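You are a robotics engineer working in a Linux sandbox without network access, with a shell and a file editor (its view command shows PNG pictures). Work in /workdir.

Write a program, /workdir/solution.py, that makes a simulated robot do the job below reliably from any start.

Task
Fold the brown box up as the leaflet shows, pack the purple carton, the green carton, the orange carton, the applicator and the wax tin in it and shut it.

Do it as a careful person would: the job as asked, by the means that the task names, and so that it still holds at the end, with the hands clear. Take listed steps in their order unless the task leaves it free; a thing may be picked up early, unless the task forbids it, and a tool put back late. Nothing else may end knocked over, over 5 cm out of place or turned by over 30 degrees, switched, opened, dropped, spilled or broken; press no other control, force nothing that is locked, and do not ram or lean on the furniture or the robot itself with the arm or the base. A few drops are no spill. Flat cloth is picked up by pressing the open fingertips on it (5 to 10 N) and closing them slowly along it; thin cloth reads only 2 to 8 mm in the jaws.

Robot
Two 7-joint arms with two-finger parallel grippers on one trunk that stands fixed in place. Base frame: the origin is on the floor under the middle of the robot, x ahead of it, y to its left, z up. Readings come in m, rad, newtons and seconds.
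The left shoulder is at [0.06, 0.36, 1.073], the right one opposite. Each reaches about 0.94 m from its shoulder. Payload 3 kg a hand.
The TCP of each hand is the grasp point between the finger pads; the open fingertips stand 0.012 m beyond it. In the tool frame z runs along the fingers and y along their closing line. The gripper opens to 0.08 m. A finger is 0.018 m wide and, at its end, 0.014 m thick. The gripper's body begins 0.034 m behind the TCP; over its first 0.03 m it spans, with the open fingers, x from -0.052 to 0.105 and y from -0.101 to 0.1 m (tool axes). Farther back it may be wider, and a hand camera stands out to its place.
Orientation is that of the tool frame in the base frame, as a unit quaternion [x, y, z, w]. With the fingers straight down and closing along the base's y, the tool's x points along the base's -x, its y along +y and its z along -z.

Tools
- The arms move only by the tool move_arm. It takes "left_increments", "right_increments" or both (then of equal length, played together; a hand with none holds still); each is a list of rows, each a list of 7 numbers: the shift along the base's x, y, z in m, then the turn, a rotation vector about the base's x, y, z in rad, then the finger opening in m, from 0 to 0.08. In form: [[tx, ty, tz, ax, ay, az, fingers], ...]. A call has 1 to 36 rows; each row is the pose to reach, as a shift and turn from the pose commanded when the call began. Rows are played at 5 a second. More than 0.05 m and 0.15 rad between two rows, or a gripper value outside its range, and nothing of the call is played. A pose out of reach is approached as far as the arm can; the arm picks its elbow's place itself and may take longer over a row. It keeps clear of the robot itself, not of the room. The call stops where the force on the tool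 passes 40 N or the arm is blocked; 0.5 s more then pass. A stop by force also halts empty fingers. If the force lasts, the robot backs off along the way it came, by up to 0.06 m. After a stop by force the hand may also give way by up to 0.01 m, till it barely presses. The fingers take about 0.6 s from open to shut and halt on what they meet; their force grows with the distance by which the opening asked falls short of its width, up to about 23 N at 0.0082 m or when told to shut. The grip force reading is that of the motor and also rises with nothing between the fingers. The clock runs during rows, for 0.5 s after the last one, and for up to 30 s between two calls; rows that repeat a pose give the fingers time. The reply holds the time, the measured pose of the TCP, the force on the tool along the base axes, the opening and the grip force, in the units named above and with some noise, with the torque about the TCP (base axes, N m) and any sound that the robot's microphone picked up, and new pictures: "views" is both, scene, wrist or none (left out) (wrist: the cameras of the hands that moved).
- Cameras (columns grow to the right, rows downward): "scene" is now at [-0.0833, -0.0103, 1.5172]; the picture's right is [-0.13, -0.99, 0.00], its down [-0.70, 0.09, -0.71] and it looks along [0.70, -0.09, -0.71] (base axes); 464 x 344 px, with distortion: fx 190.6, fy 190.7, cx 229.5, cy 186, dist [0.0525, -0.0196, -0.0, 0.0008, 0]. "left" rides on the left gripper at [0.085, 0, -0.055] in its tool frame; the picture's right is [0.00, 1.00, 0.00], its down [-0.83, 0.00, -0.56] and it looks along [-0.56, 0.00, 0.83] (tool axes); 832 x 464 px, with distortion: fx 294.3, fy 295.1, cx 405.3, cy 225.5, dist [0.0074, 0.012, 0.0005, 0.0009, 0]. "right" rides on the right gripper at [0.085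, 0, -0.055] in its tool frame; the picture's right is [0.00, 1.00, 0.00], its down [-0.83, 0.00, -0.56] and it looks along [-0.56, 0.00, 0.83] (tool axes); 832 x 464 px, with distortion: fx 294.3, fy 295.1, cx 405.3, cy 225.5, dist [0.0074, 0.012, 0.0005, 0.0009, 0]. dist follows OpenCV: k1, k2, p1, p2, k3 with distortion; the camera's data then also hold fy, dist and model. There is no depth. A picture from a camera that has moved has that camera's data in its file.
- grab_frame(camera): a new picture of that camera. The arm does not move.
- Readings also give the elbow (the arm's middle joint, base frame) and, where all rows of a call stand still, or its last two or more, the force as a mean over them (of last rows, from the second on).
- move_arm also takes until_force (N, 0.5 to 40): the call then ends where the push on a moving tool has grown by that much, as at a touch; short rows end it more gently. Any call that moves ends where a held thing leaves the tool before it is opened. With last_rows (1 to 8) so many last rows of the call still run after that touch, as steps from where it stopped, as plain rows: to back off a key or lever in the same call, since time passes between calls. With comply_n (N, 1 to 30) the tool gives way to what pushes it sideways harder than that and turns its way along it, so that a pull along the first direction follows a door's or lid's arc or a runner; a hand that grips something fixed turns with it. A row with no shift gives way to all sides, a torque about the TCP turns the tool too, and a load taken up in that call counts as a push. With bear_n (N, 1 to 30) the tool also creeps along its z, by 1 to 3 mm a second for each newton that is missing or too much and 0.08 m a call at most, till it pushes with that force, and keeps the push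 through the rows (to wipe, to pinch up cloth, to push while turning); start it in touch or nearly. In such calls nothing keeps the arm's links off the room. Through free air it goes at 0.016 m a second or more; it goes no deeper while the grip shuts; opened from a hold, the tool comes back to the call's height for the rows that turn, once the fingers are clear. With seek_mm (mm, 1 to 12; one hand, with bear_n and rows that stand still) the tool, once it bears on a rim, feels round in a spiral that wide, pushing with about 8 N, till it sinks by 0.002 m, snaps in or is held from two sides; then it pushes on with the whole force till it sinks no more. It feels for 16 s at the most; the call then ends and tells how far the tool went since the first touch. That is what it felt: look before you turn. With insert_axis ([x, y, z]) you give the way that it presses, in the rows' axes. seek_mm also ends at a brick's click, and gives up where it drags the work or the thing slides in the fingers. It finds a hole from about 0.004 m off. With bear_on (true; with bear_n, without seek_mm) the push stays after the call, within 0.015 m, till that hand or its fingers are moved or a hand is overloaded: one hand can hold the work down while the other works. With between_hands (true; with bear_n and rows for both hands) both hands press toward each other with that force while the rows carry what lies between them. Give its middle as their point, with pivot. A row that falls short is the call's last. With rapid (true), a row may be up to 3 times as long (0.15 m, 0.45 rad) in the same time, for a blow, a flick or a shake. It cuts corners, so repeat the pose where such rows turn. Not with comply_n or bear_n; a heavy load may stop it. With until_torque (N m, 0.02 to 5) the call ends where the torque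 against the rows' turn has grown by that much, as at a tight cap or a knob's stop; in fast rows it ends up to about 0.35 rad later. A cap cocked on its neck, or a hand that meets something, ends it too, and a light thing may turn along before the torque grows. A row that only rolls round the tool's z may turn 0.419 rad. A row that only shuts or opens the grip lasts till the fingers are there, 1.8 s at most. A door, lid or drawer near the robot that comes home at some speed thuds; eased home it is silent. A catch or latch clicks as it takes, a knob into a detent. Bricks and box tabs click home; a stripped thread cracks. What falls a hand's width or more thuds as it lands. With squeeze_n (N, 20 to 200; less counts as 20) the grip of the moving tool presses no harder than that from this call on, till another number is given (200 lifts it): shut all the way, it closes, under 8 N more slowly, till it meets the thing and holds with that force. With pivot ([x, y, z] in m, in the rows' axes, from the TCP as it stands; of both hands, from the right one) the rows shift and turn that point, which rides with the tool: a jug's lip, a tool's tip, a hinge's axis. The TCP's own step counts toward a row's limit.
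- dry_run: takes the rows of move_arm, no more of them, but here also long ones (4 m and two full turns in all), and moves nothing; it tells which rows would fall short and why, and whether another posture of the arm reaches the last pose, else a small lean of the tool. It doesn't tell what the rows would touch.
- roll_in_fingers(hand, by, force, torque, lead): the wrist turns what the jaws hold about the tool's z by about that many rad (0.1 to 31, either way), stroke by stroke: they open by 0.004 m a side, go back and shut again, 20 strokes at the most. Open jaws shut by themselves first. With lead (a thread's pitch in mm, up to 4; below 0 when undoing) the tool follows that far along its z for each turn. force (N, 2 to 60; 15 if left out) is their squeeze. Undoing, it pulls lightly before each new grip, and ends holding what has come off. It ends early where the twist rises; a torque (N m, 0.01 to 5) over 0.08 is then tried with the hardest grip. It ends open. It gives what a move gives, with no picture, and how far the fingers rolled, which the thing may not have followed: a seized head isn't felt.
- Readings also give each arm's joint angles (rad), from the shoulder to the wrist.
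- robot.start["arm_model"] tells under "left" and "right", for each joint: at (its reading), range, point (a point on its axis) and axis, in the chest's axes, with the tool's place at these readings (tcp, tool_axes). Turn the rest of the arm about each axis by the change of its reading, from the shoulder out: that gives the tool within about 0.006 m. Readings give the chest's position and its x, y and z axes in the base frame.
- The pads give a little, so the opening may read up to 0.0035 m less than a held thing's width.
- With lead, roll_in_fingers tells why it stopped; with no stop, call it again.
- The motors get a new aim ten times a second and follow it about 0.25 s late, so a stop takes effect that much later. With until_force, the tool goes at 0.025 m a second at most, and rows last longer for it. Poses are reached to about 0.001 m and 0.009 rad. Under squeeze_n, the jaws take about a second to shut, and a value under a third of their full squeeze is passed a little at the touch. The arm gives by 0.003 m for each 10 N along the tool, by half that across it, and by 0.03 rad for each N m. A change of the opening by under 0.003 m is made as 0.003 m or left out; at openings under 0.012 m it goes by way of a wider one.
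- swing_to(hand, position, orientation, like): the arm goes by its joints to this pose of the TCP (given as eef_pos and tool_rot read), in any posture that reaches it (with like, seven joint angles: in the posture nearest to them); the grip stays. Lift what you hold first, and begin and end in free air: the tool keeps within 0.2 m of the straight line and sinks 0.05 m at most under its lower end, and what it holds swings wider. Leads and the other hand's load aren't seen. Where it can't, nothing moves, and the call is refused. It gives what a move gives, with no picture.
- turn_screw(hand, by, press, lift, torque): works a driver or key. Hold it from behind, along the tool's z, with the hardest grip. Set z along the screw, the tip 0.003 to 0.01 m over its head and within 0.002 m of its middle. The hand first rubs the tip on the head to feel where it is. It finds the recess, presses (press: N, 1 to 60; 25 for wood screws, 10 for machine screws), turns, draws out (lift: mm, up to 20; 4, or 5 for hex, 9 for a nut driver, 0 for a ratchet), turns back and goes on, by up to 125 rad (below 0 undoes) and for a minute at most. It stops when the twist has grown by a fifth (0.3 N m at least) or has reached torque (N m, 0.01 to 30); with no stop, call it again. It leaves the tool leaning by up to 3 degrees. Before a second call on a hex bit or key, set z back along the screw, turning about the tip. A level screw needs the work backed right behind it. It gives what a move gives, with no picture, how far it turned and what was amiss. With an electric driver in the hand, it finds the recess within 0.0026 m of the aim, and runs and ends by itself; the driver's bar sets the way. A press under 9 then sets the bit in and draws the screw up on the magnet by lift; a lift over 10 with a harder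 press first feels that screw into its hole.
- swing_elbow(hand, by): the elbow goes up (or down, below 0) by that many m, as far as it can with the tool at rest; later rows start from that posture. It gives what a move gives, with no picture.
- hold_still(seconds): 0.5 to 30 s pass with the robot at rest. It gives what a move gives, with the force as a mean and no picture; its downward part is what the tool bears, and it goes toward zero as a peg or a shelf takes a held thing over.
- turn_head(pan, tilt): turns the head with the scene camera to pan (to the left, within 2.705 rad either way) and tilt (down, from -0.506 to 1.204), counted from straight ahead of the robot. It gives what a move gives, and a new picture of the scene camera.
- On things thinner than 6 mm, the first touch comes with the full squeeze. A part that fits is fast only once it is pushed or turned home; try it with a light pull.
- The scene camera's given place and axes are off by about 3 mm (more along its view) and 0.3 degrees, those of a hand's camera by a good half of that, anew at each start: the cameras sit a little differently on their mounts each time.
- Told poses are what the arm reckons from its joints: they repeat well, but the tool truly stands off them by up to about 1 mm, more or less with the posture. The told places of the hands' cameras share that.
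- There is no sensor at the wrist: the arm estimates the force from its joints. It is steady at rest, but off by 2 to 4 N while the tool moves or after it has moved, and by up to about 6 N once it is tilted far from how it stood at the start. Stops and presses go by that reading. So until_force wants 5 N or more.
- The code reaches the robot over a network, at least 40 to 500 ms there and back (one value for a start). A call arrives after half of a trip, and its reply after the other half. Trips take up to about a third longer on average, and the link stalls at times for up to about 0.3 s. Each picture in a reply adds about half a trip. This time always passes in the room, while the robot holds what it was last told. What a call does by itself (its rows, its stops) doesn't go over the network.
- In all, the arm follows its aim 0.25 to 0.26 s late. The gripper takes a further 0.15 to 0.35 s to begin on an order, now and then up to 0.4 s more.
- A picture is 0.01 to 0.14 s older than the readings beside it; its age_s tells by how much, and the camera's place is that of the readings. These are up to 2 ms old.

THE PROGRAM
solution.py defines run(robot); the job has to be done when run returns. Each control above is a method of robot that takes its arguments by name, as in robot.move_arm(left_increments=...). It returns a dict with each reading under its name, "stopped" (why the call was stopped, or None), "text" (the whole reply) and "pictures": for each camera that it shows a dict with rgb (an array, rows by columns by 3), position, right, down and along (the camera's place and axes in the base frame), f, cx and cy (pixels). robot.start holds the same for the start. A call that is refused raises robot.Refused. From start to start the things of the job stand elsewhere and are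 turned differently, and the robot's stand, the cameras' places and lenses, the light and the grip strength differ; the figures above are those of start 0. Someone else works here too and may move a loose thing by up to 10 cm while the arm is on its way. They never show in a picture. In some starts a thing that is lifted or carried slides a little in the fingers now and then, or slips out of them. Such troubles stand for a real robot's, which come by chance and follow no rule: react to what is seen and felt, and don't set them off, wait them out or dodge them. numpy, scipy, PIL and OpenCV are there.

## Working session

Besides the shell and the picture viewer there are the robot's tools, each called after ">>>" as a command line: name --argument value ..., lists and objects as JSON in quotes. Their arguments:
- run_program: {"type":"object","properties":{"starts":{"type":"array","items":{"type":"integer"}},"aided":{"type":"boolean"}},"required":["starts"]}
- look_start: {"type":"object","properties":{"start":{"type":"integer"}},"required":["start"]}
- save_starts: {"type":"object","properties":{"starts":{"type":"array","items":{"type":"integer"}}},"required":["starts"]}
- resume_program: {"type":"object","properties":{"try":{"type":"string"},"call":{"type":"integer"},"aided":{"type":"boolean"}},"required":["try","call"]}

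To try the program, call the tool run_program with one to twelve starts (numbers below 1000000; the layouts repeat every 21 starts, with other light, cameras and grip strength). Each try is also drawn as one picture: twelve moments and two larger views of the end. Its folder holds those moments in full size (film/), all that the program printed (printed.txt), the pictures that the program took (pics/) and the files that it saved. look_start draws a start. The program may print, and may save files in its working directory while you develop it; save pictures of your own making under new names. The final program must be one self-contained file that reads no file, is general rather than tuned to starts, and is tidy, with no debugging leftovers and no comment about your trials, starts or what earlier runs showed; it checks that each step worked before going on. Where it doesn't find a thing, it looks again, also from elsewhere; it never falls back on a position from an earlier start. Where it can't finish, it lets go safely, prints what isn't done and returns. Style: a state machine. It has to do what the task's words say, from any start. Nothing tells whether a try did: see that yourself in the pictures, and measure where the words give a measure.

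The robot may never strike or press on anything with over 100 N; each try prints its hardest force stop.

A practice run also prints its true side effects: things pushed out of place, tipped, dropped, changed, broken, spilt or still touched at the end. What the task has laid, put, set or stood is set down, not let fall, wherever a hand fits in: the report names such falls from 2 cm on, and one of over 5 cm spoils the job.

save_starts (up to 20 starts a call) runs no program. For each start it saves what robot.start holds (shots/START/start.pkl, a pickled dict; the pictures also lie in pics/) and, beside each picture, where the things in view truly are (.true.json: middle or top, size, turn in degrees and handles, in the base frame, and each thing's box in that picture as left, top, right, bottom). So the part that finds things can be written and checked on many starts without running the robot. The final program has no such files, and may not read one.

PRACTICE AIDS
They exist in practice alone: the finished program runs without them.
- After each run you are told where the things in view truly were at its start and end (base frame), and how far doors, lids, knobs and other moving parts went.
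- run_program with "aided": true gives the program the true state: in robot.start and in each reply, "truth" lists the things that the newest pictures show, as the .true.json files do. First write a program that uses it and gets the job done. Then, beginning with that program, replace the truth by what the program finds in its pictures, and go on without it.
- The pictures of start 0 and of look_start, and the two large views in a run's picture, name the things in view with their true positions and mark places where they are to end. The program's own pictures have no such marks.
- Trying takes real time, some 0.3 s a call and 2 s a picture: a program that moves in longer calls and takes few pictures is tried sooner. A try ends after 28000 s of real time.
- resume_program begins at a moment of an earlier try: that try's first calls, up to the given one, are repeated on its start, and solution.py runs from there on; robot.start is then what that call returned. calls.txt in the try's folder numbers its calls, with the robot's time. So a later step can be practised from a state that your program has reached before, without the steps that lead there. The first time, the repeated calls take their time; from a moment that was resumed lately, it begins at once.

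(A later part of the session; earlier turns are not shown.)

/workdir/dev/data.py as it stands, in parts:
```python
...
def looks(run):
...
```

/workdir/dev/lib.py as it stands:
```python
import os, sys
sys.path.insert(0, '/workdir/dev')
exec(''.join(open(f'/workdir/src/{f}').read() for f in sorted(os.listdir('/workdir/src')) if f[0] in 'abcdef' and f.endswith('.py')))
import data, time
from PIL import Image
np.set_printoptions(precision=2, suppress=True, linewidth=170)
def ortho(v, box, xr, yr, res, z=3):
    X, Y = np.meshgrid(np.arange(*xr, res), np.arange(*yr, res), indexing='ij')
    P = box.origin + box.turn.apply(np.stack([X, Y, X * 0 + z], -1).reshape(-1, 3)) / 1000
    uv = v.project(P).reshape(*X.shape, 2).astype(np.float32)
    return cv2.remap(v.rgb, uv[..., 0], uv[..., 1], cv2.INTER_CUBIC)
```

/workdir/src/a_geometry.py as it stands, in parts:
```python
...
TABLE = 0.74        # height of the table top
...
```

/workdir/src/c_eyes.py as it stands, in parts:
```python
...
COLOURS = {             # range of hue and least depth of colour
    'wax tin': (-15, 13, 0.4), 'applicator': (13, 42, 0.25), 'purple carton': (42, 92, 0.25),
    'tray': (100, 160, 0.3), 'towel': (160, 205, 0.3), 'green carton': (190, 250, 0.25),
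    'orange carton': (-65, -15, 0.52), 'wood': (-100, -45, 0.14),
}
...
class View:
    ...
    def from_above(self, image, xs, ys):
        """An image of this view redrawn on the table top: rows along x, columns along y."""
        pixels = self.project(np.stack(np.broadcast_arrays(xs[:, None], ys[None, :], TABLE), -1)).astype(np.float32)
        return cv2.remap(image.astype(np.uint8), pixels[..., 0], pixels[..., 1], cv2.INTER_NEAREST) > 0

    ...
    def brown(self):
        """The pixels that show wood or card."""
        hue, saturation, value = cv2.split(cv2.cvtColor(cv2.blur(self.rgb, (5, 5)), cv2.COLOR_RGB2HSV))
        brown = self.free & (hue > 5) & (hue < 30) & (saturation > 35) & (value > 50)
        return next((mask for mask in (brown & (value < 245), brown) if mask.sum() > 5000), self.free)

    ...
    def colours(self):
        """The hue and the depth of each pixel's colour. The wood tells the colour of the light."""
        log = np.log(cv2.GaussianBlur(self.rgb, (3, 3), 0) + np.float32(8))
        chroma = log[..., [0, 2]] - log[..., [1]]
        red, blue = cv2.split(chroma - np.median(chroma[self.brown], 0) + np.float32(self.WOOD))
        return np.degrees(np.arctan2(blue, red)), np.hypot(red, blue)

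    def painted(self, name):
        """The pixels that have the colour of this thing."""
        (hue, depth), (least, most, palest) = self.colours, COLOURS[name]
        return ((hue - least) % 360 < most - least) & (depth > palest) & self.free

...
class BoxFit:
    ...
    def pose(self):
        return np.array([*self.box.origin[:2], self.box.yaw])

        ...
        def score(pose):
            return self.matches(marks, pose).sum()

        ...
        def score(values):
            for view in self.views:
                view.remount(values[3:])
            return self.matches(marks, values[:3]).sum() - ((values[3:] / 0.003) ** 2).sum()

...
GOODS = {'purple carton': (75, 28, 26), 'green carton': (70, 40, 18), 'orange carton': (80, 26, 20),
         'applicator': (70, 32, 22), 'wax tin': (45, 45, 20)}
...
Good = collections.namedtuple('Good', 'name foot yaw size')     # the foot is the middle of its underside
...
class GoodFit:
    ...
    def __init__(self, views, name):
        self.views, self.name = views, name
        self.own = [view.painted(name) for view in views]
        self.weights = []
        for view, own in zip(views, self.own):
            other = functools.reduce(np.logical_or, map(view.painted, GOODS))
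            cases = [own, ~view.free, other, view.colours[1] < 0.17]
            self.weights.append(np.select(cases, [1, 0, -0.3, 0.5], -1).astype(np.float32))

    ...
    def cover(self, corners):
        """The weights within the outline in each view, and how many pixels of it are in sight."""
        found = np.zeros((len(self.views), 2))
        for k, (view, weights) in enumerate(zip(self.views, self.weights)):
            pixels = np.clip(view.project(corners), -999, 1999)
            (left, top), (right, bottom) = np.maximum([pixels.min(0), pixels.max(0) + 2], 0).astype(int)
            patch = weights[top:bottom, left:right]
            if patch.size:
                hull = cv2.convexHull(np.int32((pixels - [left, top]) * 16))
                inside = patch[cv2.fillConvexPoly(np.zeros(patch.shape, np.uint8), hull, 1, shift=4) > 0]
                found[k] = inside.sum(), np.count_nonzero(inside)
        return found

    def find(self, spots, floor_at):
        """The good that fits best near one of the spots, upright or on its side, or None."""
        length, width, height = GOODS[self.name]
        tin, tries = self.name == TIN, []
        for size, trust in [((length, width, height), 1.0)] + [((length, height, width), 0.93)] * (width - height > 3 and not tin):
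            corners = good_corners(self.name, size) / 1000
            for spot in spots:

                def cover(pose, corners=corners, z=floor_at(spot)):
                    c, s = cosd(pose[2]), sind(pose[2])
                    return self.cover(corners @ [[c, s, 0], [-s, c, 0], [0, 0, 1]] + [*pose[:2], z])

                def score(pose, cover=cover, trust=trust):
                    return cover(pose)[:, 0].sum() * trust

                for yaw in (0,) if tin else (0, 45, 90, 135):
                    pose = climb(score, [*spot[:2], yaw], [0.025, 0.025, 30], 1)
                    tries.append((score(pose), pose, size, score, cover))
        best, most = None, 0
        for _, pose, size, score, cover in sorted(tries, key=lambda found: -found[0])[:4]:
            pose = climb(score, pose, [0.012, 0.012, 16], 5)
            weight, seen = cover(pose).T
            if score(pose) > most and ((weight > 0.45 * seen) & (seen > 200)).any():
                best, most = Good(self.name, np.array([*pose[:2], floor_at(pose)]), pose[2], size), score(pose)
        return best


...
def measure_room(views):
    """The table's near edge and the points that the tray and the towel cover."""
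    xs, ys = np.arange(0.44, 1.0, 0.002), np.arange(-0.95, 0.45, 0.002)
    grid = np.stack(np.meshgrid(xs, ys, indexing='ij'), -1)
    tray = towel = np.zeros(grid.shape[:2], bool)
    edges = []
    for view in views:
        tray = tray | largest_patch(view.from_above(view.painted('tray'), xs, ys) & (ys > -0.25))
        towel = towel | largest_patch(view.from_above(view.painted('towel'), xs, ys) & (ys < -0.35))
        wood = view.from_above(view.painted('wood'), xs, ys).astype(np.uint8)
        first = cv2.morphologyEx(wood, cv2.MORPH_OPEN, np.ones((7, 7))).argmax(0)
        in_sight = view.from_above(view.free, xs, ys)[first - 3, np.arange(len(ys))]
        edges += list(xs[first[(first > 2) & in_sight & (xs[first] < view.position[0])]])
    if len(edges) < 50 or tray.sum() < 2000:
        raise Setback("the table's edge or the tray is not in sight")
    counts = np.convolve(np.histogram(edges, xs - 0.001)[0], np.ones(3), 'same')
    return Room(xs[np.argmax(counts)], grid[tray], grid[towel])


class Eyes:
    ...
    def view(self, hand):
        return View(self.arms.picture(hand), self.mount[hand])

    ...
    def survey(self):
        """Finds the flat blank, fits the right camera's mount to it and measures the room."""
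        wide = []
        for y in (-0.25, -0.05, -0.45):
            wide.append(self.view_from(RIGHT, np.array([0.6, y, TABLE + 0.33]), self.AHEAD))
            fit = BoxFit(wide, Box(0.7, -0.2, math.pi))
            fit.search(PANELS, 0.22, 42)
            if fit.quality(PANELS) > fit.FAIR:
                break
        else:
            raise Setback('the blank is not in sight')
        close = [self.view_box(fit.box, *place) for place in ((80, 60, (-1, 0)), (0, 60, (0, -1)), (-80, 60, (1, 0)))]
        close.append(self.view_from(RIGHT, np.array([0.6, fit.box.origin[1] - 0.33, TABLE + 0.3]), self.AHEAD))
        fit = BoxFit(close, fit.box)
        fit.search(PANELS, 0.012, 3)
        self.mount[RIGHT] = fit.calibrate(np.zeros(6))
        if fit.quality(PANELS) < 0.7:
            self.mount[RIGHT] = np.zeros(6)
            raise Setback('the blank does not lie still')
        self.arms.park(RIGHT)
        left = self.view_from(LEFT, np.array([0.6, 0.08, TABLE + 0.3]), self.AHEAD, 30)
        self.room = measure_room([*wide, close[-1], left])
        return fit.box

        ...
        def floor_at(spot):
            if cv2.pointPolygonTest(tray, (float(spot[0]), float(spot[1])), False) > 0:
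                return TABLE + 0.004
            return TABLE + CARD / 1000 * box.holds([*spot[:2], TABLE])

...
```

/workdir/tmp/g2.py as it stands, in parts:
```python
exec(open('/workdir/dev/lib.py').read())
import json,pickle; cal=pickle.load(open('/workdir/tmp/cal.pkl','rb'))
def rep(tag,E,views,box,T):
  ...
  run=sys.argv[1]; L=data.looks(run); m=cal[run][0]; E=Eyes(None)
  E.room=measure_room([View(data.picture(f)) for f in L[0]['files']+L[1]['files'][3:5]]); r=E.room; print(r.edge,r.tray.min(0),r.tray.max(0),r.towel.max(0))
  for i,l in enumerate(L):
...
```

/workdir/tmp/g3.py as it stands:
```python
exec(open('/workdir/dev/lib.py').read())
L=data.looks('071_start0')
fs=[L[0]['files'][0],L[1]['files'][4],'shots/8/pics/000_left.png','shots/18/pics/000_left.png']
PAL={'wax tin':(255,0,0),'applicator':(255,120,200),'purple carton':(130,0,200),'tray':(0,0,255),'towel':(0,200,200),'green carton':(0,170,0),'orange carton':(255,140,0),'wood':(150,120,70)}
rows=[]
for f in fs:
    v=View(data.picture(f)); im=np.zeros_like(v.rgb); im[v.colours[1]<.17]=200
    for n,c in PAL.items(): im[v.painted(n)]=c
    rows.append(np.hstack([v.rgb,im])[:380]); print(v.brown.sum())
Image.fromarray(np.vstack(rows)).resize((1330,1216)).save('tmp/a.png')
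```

View /workdir/tmp/a.png

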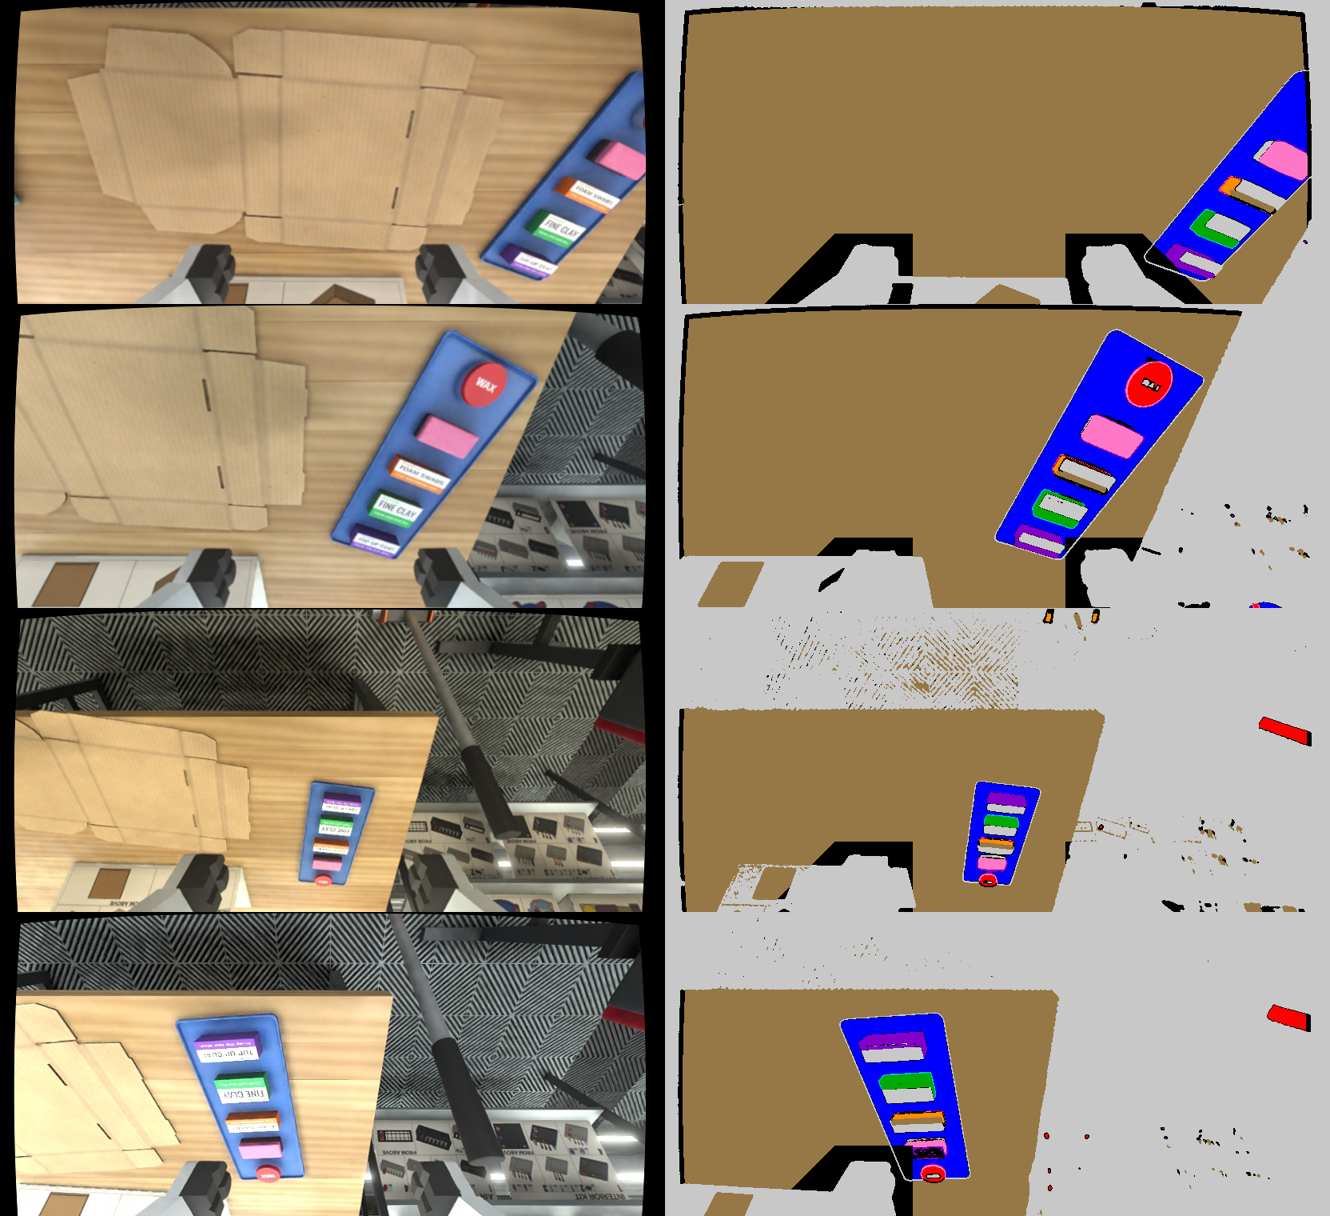

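```bash
cd /workdir; python3 - <<'E'
s=open('src/c_eyes.py').read()
s=s.replace("""'applicator': (13, 42, 0.25), 'purple carton': (42, 92, 0.25),""","""'applicator': (13, 48, 0.19), 'purple carton': (45, 92, 0.25),""")
s=s.replace("'orange carton': (-65, -15, 0.52), 'wood': (-100, -45, 0.14),","'orange carton': (-60, -15, 0.48), 'wood': (-100, -54, 0.14),")
s=s.replace("""            other = functools.reduce(np.logical_or, map(view.painted, GOODS))
            cases = [own, ~view.free, other, view.colours[1] < 0.17]
            self.weights.append(np.select(cases, [1, 0, -0.3, 0.5], -1).astype(np.float32))""","""            other = functools.reduce(np.logical_or, map(view.painted, GOODS))
            cases = [own, ~view.free, view.colours[1] < 0.17, view.painted('wood') | view.painted('tray'), other]
            self.weights.append(np.select(cases, [1, 0, 0.6 if 'carton' in name else 0.1, -1, -0.4], 0.2).astype(np.float32))""")
s=s.replace("np.array([0.6, y, TABLE + 0.33]), self.AHEAD))","np.array([0.6, y, TABLE + 0.33]), self.AHEAD, 14))")
s=s.replace("- 0.33, TABLE + 0.3]), self.AHEAD))","- 0.33, TABLE + 0.3]), self.AHEAD, 14))")
s=s.replace("np.array([0.6, 0.08, TABLE + 0.3]), self.AHEAD, 30)","np.array([0.6, 0.1, TABLE + 0.33]), self.AHEAD, 16)")
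open('src/c_eyes.py','w').write(s)
s=open('tmp/g2.py').read()
s=s.replace("import json,pickle;","src=open('src/c_eyes.py').read(); exec(src[src.index('def measure_room'):src.index('class Eyes')].replace('view.position[0]','.7').replace('len(edges) < 50','0'))\nimport json,pickle;")
s=s.replace("r=E.room; print(r.edge","r=E.room=E.room._replace(edge=.516); print(r.edge")
open('tmp/g2.py','w').write(s)
E
python3 tmp/g2.py shots > tmp/o0.txt 2>&1 & python3 tmp/g2.py 071_start0; wait; cat tmp/o0.txt
```

```text
0.516 [0.59 0.02] [0.89 0.26] [ 0.8  -0.68]
43 box  | pur NONE | gre NONE | +1,+4,-1 | +1,+6,-1 | -0,+2,+0 0.4s
44 goods  | -0,-1,-0 | -1,-0,-1 | +0,-0,-1 | -1,-1,-1 | -1,+1,+0 0.3s
45 good pur | +1,-0,-0 | +1,-0,-0 | +29,+7,-80S | -10,+3,+2 | wax NONE 0.3s
47 box  | +0,+0,-0 | gre NONE | -2,+1,+0S | +2,+7,+0 | -2,-0,+0 0.5s
48 goods  | -0,-0,-1 | -1,-1,-0 | -1,-1,-0 | -0,-1,-1 | -1,+0,+0 0.3s
49 good pur | -0,+0,-0 | +1,+3,+0 | ora NONE | +11,+17,-10 | -0,+6,+0 0.3s
51 box  | +0,+1,-0 | gre NONE | +9,-41,+63 | +2,+7,+0 | -2,+1,+0 0.5s
52 goods  | +0,-46,+0 | -1,-1,+0 | -1,-1,-0 | -0,-1,-0 | -1,-1,+0 0.3s
53 good gre | +22,+229,+64 | +1,+0,-0 | +0,+0,+0 | +1,-1,-3 | -0,+1,+0 0.4s
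55 box  | +0,+2,-0 | +0,+1,+0 | +0,+4,-1 | +2,+6,-1 | -2,-0,+0 0.6s
56 goods  | +0,-45,-1 | -0,-1,-1 | -1,-1,+0 | -0,-0,-1 | -1,-0,+0 0.3s
57 good gre | pur NONE | -0,+1,-0 | ora NONE | +12,+19,-9 | -0,+6,+0 0.3s
59 box  | +1,+1,+0 | +0,+0,+0 | -3,-1,+1S | +2,+7,+0 | -2,-0,+0 0.6s
60 goods  | +1,-46,-0 | gre NONE | -1,-1,-1 | -0,-1,-1 | -1,-0,+0 0.3s
61 good ora | pur NONE | gre NONE | +1,+0,-0 | +0,-1,-3 | +0,+0,+0 0.3s
63 box  | +0,+1,-0 | +0,+0,+0 | +1,+1,-0 | +2,+7,-0 | +1,+2,+0 0.6s
64 goods  | -0,-46,-1 | gre NONE | +0,+0,+0 | +1,-0,-1 | -1,-1,+0 0.3s
65 good ora | pur NONE | gre NONE | -0,+1,+0 | +12,+16,-10 | -1,+6,+0 0.3s
67 box  | +0,+1,+0 | +0,+0,-0 | +1,+0,+0 | +3,+7,-0 | -1,+2,+0 0.6s
68 goods  | +2,-46,+3 | gre NONE | ora NONE | +0,-1,-1 | -1,-0,+0 0.2s
69 good app | pur NONE | gre NONE | -9,+443,-90 | +1,-1,+0 | +1,+0,+0 0.3s
71 box  | +0,+1,-0 | -0,-0,+0 | +0,+1,+0 | -0,+2,-0 | -2,-1,+0 0.5s
72 goods  | +1,-46,+1 | gre NONE | ora NONE | -0,-1,+2 | -1,-0,+0 0.2s
73 good app | pur NONE | gre NONE | ora NONE | -1,+2,+0 | -1,+5,+0 0.2s
75 box  | +0,+1,+0 | -0,+0,+0 | +0,+1,+0 | -0,-1,+0 | -2,-0,+0 0.6s
76 goods  | +2,-46,+2 | gre NONE | ora NONE | app NONE | -2,-1,+0 0.2s
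77 good wax | pur NONE | gre NONE | -48,+440,-90S | app NONE | +0,+1,+0 0.2s
79 box  | +0,+1,+0 | -0,+1,+0 | +0,+1,-0 | -1,-0,-0 | -1,+1,+0 0.5s
80 good wax | -1,+1,-1 | gre NONE | ora NONE | +66,+3,-66 | -1,+1,+0 0.2s
82 box  | +0,+1,+0 | +0,+0,+1 | +1,+0,+1 | -0,-1,-0 | +0,+1,+0 0.5s
83 box  | +1,+2,+0 | +0,+1,+0 | +1,+1,+0 | +1,+2,-1 | +1,+2,+0 0.5s
84 box  | pur NONE | gre NONE | ora NONE | app NONE | wax NONE 0.4s
0 edge 0.508 tray 7082 [0.59 0.02] [0.93 0.26] towel 3577 -0.678 | +1,-1,-1 | -0,-2,-1 | -1,-0,-0S | -2,-1,+0S | -0,+0,+0 0.3s
1 edge 0.512 tray 7453 [0.55 0.02] [0.89 0.17] towel 5698 -0.628 | +1,-3,+0 | +2,-3,+1 | ora NONE | +4,-3,-0 | +8,-3,+0 0.3s
2 edge 0.516 tray 7485 [0.57 0.06] [0.91 0.28] towel 5115 -0.578 | -0,-0,-0 | +0,+0,-1 | +1,+0,-2 | +2,-1,-2 | +2,+1,+0 0.3s
3 edge 0.562 tray 7922 [ 0.6  -0.07] [0.92 0.23] towel 7531 -0.678 | +4,-0,+1 | +2,+1,+1 | +3,-1,-1S | +3,-0,+3 | +3,+2,+0 0.3s
4 edge 0.558 tray 7246 [ 0.6  -0.03] [0.93 0.11] towel 7037 -0.672 | -1,-3,+0 | -0,-4,+1 | ora NONE | +0,-4,-3 | +1,-4,+0 0.3s
5 edge 0.508 tray 7229 [ 0.58 -0.08] [0.92 0.12] towel 4278 -0.674 | -2,-0,+1 | -1,-0,-0 | -3,+1,-0S | +1,-1,+4 | +1,+1,+0 0.3s
6 edge 0.512 tray 7327 [0.56 0.07] [0.9  0.29] towel 4814 -0.576 | -2,-1,+0 | -3,+0,+0 | ora NONE | -1,-1,+2 | -2,-0,+0 0.3s
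7 edge 0.558 tray 8039 [0.59 0.03] [0.93 0.33] towel 7273 -0.632 | +1,-3,-1 | +1,-2,-1 | +1,-3,-1 | +2,-3,+0 | -0,-1,+0 0.3s
8 edge 0.508 tray 6951 [0.65 0.16] [0.98 0.34] towel 4350 -0.528 | +0,-3,+1 | +1,-4,+0 | ora NONE | -2,-3,+9 | +5,-3,+0 0.3s
9 edge 0.508 tray 8355 [ 0.55 -0.01] [0.88 0.16] towel 1812 -0.714 | +0,-6,+1 | +3,-7,+1 | +4,-7,+1 | +5,-8,+10S | +4,-7,+0 0.3s
10 edge 0.518 tray 7497 [0.64 0.08] [0.98 0.27] towel 4843 -0.626 | +3,+1,+1 | +4,+3,+0 | ora NONE | +4,+2,+1 | +4,+3,+0 0.3s
11 edge 0.512 tray 7584 [0.55 0.09] [0.88 0.28] towel 1200 -0.660 | -1,-2,-0 | -1,-3,+0 | ora NONE | -3,-2,-1 | -2,-5,+0 0.3s
12 edge 0.518 tray 7720 [0.55 0.17] [0.88 0.31] towel 3952 -0.522 | -1,+1,-0 | -0,-1,-1 | +1,-1,+0 | -3,-0,-4 | +2,+1,+0 0.3s
13 edge 0.510 tray 7419 [0.54 0.06] [0.88 0.3 ] towel 0 -1.000 | +2,-4,-0 | +2,-4,+1 | ora NONE | +1,-4,+5 | +2,-6,+0 0.2s
14 edge 0.516 tray 7444 [0.59 0.05] [0.92 0.22] towel 5949 -0.628 | -0,-1,+2 | -0,+0,+1 | ora NONE | +1,-1,-6 | -3,+0,+0 0.3s
15 edge 0.516 tray 8014 [ 0.55 -0.01] [0.88 0.16] towel 6841 -0.676 | -0,-2,+1 | +1,-1,+0 | -0,-1,-0 | +1,-1,+2 | +1,-1,+0 0.3s
16 edge 0.512 tray 6931 [0.55 0.02] [0.89 0.19] towel 7133 -0.628 | +0,+0,-0 | +1,+1,-1 | +1,+0,-1 | +5,+0,+0 | +4,+2,+0 0.3s
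17 edge 0.514 tray 5186 [0.56 0.06] [0.88 0.2 ] towel 6989 -0.630 | pur NONE | -21,+0,+2 | ora NONE | app NONE | -68,+0,+0 0.3s
18 edge 0.518 tray 8148 [0.54 0.04] [0.88 0.2 ] towel 6432 -0.630 | +2,-4,+0 | +3,-3,-0 | ora NONE | app NONE | +4,-4,+0 0.3s
19 edge 0.518 tray 7356 [0.53 0.02] [0.86 0.3 ] towel 5526 -0.630 | -0,-3,-1 | -0,-2,-1 | ora NONE | +2,-4,-3 | +5,-2,+0 0.3s
```

```bash
cd /workdir; python3 - <<'E'
s=open('tmp/g3.py').read()
s=s.replace("fs=[L[0]['files'][0],L[1]['files'][4],'shots/8/pics/000_left.png','shots/18/pics/000_left.png']","fs=[f'shots/{i}/pics/000_left.png' for i in (17,18,4,19)]")
s=s.replace("rows.append(np.hstack([v.rgb,im])[:380]); print(v.brown.sum())","rows.append(np.hstack([v.rgb[90:340,190:470],im[90:340,190:470]])); print(v.brown.sum(),np.median(v.rgb[v.brown],0))")
s=s.replace("np.vstack(rows)).resize((1330,1216))","np.vstack([np.hstack(rows[:2]),np.hstack(rows[2:])])).resize((1680,750))")
open('tmp/g3.py','w').write(s)
E
python3 tmp/g3.py
```

```text
159077 [113.  99.  87.]
30575 [222. 190. 138.]
74700 [217. 170. 124.]
109747 [207. 176. 132.]
```

View /workdir/tmp/a.png

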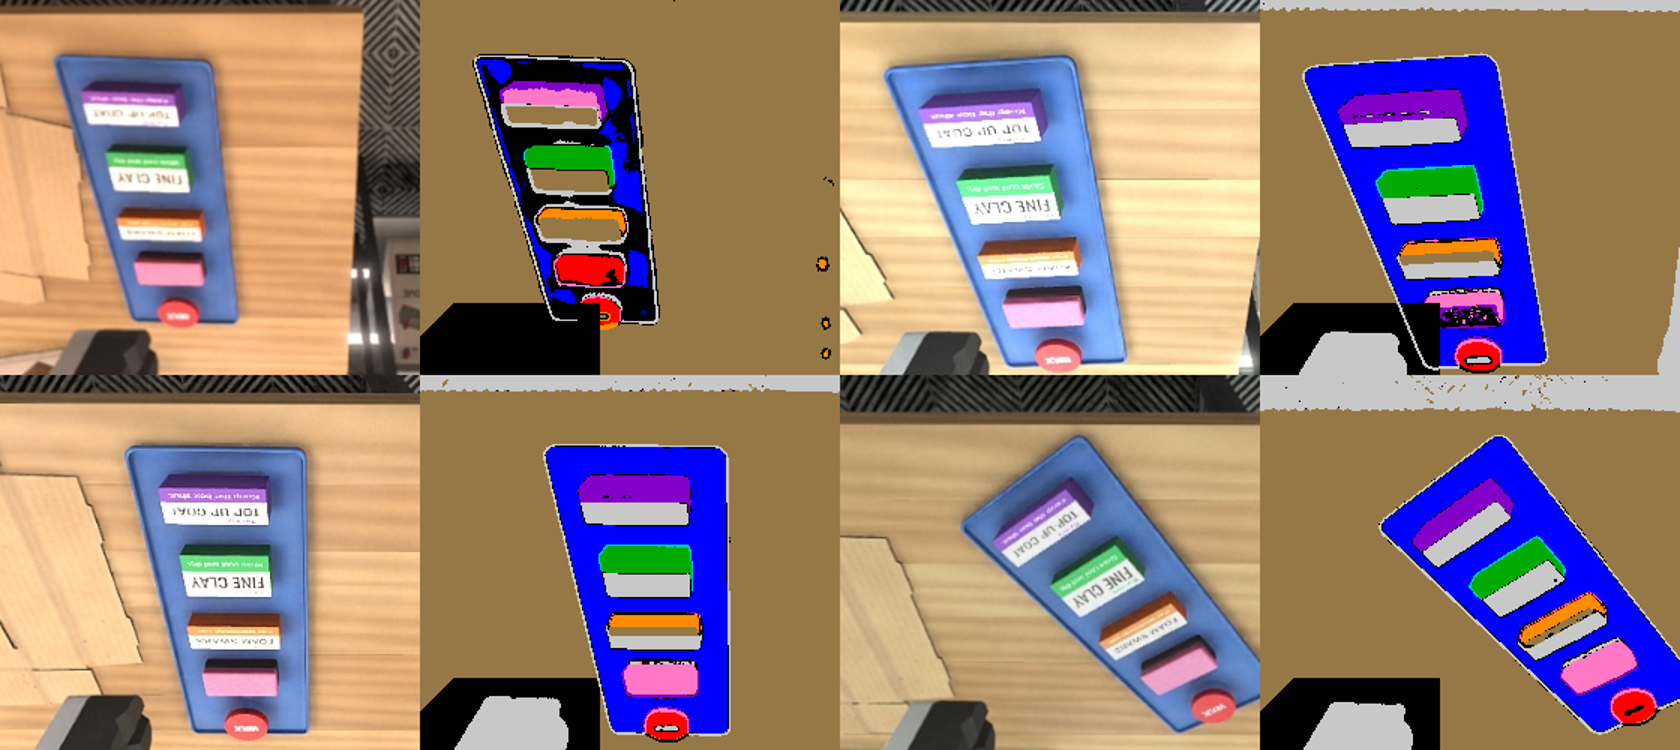

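```bash
cd /workdir; python3 - <<'E'
s=open('src/c_eyes.py').read()
a=s.index("        brown = self.free & (hue > 5)"); b=s.index("        return np.degrees(np.arctan2(blue, red))")
s=s[:a]+'''        warm = self.free & (hue > 5) & (hue < 34) & (saturation > 25) & (value > 50)
        return warm & (saturation > 0.55 * np.percentile(saturation[warm], 85)) if warm.sum() > 5000 else self.free

    @functools.cached_property
    def colours(self):
        """The hue and the depth of each pixel's colour. The wood tells the colour of the light."""
        rgb = cv2.GaussianBlur(self.rgb, (3, 3), 0)
        log, clipped = np.log(rgb + np.float32(8)), rgb[..., 0] > 250
        log[clipped & (rgb[..., 1] < 220), 0] += 0.12
        chroma = log[..., [0, 2]] - log[..., [1]]
        wood = self.brown & ~clipped if (self.brown & ~clipped).sum() > 3000 else self.brown
        red, blue = cv2.split(chroma - np.median(chroma[wood], 0) + np.float32(self.WOOD))
'''+s[b:]
s=s.replace("wood = view.from_above(view.painted('wood'), xs, ys)","wood = view.from_above(view.brown, xs, ys)")
s=s.replace("""            cases = [own, ~view.free, view.colours[1] < 0.17, view.painted('wood') | view.painted('tray'), other]
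            self.weights.append(np.select(cases, [1, 0, 0.6 if 'carton' in name else 0.1, -1, -0.4], 0.2).astype(np.float32))""",
"""            cases = [own, ~view.free, view.colours[1] < 0.17, view.painted('tray'), view.painted('wood'), other]
            weights = [1, 0, 0.7 if 'carton' in name else 0.1, -1, -0.2 if 'orange' in name else -1, -0.4]
            self.weights.append(np.select(cases, weights, 0.2).astype(np.float32))""")
s=s.replace('''        """The weights within the outline in each view, and how many pixels of it are in sight."""
        found = np.zeros((len(self.views), 2))''','''        """For each view, the weights within the outline, its pixels in sight and its area."""
        found = np.zeros((len(self.views), 3))''')
s=s.replace("found[k] = inside.sum(), np.count_nonzero(inside)","found[k] = inside.sum(), np.count_nonzero(inside), cv2.contourArea(hull) / 256")
s=s.replace("""            weight, seen = cover(pose).T
            if score(pose) > most and ((weight > 0.45 * seen) & (seen > 200)).any():
                best, most = Good(self.name, np.array([*pose[:2], floor_at(pose)]), pose[2], size), score(pose)
""","""            weight, seen, area = cover(pose).T
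            if score(pose) > most:
                whole = ((weight > 0.4 * seen) & (seen > 0.97 * area) & (area > 250)).any()
                best, most = Good(self.name, np.array([*pose[:2], floor_at(pose)]), pose[2], size) if whole else None, score(pose)
""")
s=s.replace("width), 0.93)]","width), 0.87)]")
open('src/c_eyes.py','w').write(s)
E
python3 tmp/g2.py shots > tmp/o0.txt 2>&1 & python3 tmp/g2.py 071_start5 | cut -c1-100; wait; cut -d' ' -f1-3 --output-delimiter=' ' tmp/o0.txt > tmp/o1.txt; cut -d'|' -f2- tmp/o0.txt | paste tmp/o1.txt -
```

```text
0.516 [ 0.58 -0.08] [0.92 0.13] [ 0.8  -0.67]
48 box  | pur NONE | gre NONE | ora NONE | app NONE | wax NONE 0.3s
49 box  | -0,-0,-1 | +0,-0,+1 | ora NONE | app NONE | wax NONE 0.6s
50 goods  | -2,-0,+0 | -1,+0,+0 | -1,+1,+0 | +0,-0,-2 | +1,+1,+0 0.3s
51 good pur | -1,-1,+0 | -1,-1,-1 | -246,-97,-14 | app NONE | wax NONE 0.4s
53 box  | +0,-1,+0 | -0,-1,+0 | ora NONE | app NONE | wax NONE 0.6s
54 goods  | pur NONE | -1,-0,-0 | -1,+1,+0 | -1,+1,+1 | +1,+0,+0 0.3s
55 good gre | pur NONE | -1,-2,+0 | -1,-0,+0 | -1,+0,-1 | wax NONE 0.4s
57 box  | +0,-1,-0 | -1,-0,-0 | ora NONE | app NONE | wax NONE 0.6s
58 goods  | pur NONE | gre NONE | -1,+1,+0 | -0,+1,+1 | +0,+1,+0 0.3s
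59 good ora | pur NONE | gre NONE | -0,-0,-0 | -0,+1,-2 | +0,+0,+0 0.3s
61 box  | +0,-1,-0 | -1,-0,+0 | -0,-1,+1 | app NONE | wax NONE 0.6s
62 goods  | pur NONE | gre NONE | ora NONE | +2,+1,+1 | +1,+2,+0 0.2s
63 good app | pur NONE | gre NONE | ora NONE | -1,-1,+0 | +0,+1,+0 0.2s
65 box  | +0,-1,+0 | -1,-1,-0 | -0,-1,-1 | +0,+3,-0 | wax NONE 0.6s
66 goods  | pur NONE | gre NONE | ora NONE | -2,-1,-0 | +1,+1,+0 0.3s
67 good app | pur NONE | gre NONE | ora NONE | -1,+10,+0 | wax NONE 0.3s
69 box  | +0,+0,-0 | -1,-0,-0 | -0,-0,+1 | -1,+0,-0 | wax NONE 0.6s
70 goods  | pur NONE | gre NONE | ora NONE | app NONE | +1,+1,+0 0.2s
71 good wax | pur NONE | gre NONE | ora NONE | app NONE | -0,+0,+0 0.2s
73 box  | +0,-1,-0 | -1,-0,-0 | -1,-1,+1 | -1,+0,-0 | wax NONE 0.6s
74 goods  | pur NONE | gre NONE | ora NONE | app NONE | +3,+1,+0 0.2s
75 good wax | pur NONE | gre NONE | ora NONE | app NONE | -1,-0,+0 0.1s
77 box  | +0,-1,+0 | -1,-0,-1 | -0,-1,+0 | -1,-0,+0 | -0,+1,+0 0.6s
78 good wax | pur NONE | gre NONE | ora NONE | app NONE | -0,-0,+0 0.2s
80 box  | +0,-1,-0 | -1,-0,-1 | +0,-1,-0 | -1,-0,-0 | -0,-0,+0 0.6s
81 box  | +0,-0,-1 | -1,+1,-1 | -1,-0,+1 | -0,+1,-1 | +1,-0,+0 0.6s
82 box  | -0,-0,-0 | +1,-1,-0 | -0,+0,-0 | +0,-0,+0 | -0,-0,+0 0.6s
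83 box  | -1,+1,+1 | +0,+1,-1 | -0,+0,+0 | +1,-0,-1 | +1,-0,+0 0.6s
84 box  | +0,-0,-0 | -1,-1,+1 | -0,-1,+0 | -0,-1,-1 | +0,-0,+0 0.6s
85 box  | +0,+0,-1 | -1,-0,+0 | -0,-0,-0 | +1,-0,-2 | +1,-0,+0 0.6s
86 box  | -0,-1,-1 | +0,-0,+0 | -1,-1,+0 | -1,-0,+0 | -0,-0,+0 0.6s
0 edge 0.508	 +1,-1,-0 | -1,-2,-2 | +1,-2,-1 | +1,-3,-2 | -2,+2,+0 0.3s
1 edge 0.512	 +1,-3,+1 | +2,-3,+1 | +4,-4,+1 | +5,-3,+0 | +8,-3,+0 0.3s
2 edge 0.518	 -0,-0,-0 | +0,+0,-1 | +1,-0,-2 | +1,-1,+2 | +3,-1,+0 0.3s
3 edge 0.562	 +5,-0,+2 | +2,+0,+2 | +0,+2,+1 | +4,-1,+3 | +3,+2,+0 0.3s
4 edge 0.558	 -1,-3,-0 | -0,-4,+0 | -1,-4,+1 | +1,-4,+0 | +3,-5,+0 0.3s
5 edge 0.508	 -2,-0,+1 | -1,-0,+0 | -1,-1,+0 | +0,-1,+5 | +1,+1,+0 0.3s
6 edge 0.512	 -2,-1,-0 | -3,-1,-1 | -2,+1,+1 | -1,-1,+2 | -2,+1,+0 0.3s
7 edge 0.558	 pur NONE | +1,-3,-0 | +1,-3,-1 | +1,-2,-2 | +0,-1,+0 0.3s
8 edge 0.508	 +0,-3,-0 | +1,-4,+0 | +3,-4,+0 | -2,-4,+15 | +5,-3,+0 0.3s
9 edge 0.510	 +0,-6,+1 | +2,-6,+1 | ora NONE | app NONE | wax NONE 0.3s
10 edge 0.520	 +3,+1,+1 | +4,+3,+0 | +2,+3,-0 | +4,+3,+2 | +4,+4,+0 0.3s
11 edge 0.512	 -1,-3,-0 | -0,-3,-1 | -1,-3,-0 | -1,-2,-1 | -0,-5,+0 0.3s
12 edge 0.518	 -1,+1,-1 | +0,-1,-1 | +1,-0,+1 | -2,-1,-9 | +2,+1,+0 0.3s
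13 edge 0.512	 +2,-4,-0 | +2,-4,+1 | +3,-4,+1 | +1,-4,+1 | +2,-5,+0 0.3s
14 edge 0.516	 -0,-1,+2 | -1,+0,+1 | -2,-1,+1 | +1,-1,-6 | -1,-2,+0 0.3s
15 edge 0.516	 -0,-2,+1 | +1,-1,+0 | -0,-1,+0 | +1,-1,+2 | +1,-2,+0 0.3s
16 edge 0.512	 +0,+0,-0 | +1,+1,-1 | +1,+0,-1 | +6,+0,-0 | +4,+1,+0 0.3s
17 edge 0.514	 +2,+0,+0 | +3,+1,+2 | +4,+0,+0 | +5,+1,-1 | wax NONE 0.3s
18 edge 0.518	 +2,-3,+0 | +3,-3,-1 | +3,-3,-1 | app NONE | +4,-3,+0 0.3s
19 edge 0.518	 -0,-3,-1 | -0,-2,-1 | +1,-2,-1 | +2,-3,+1 | +4,-2,+0 0.3s
```

```bash
cd /workdir; python3 - <<'E'
s=open('tmp/g3.py').read()
s=s.replace("fs=[f'shots/{i}/pics/000_left.png' for i in (17,18,4,19)]","L5=data.looks('071_start5'); fs=L5[51]['files']+L5[80]['files'][:1]+L[81]['files']")
s=s.replace("v.rgb[90:340,190:470],im[90:340,190:470]","v.rgb[:380],im[:380]").replace("np.vstack([np.hstack(rows[:2]),np.hstack(rows[2:])])).resize((1680,750))","np.vstack(rows)).resize((1330,912))")
open('tmp/g3.py','w').write(s)
E
python3 tmp/g3.py
```

```text
119796 [147. 129.  92.]
156261 [187. 164. 118.]
229436 [120.  98.  71.]
```

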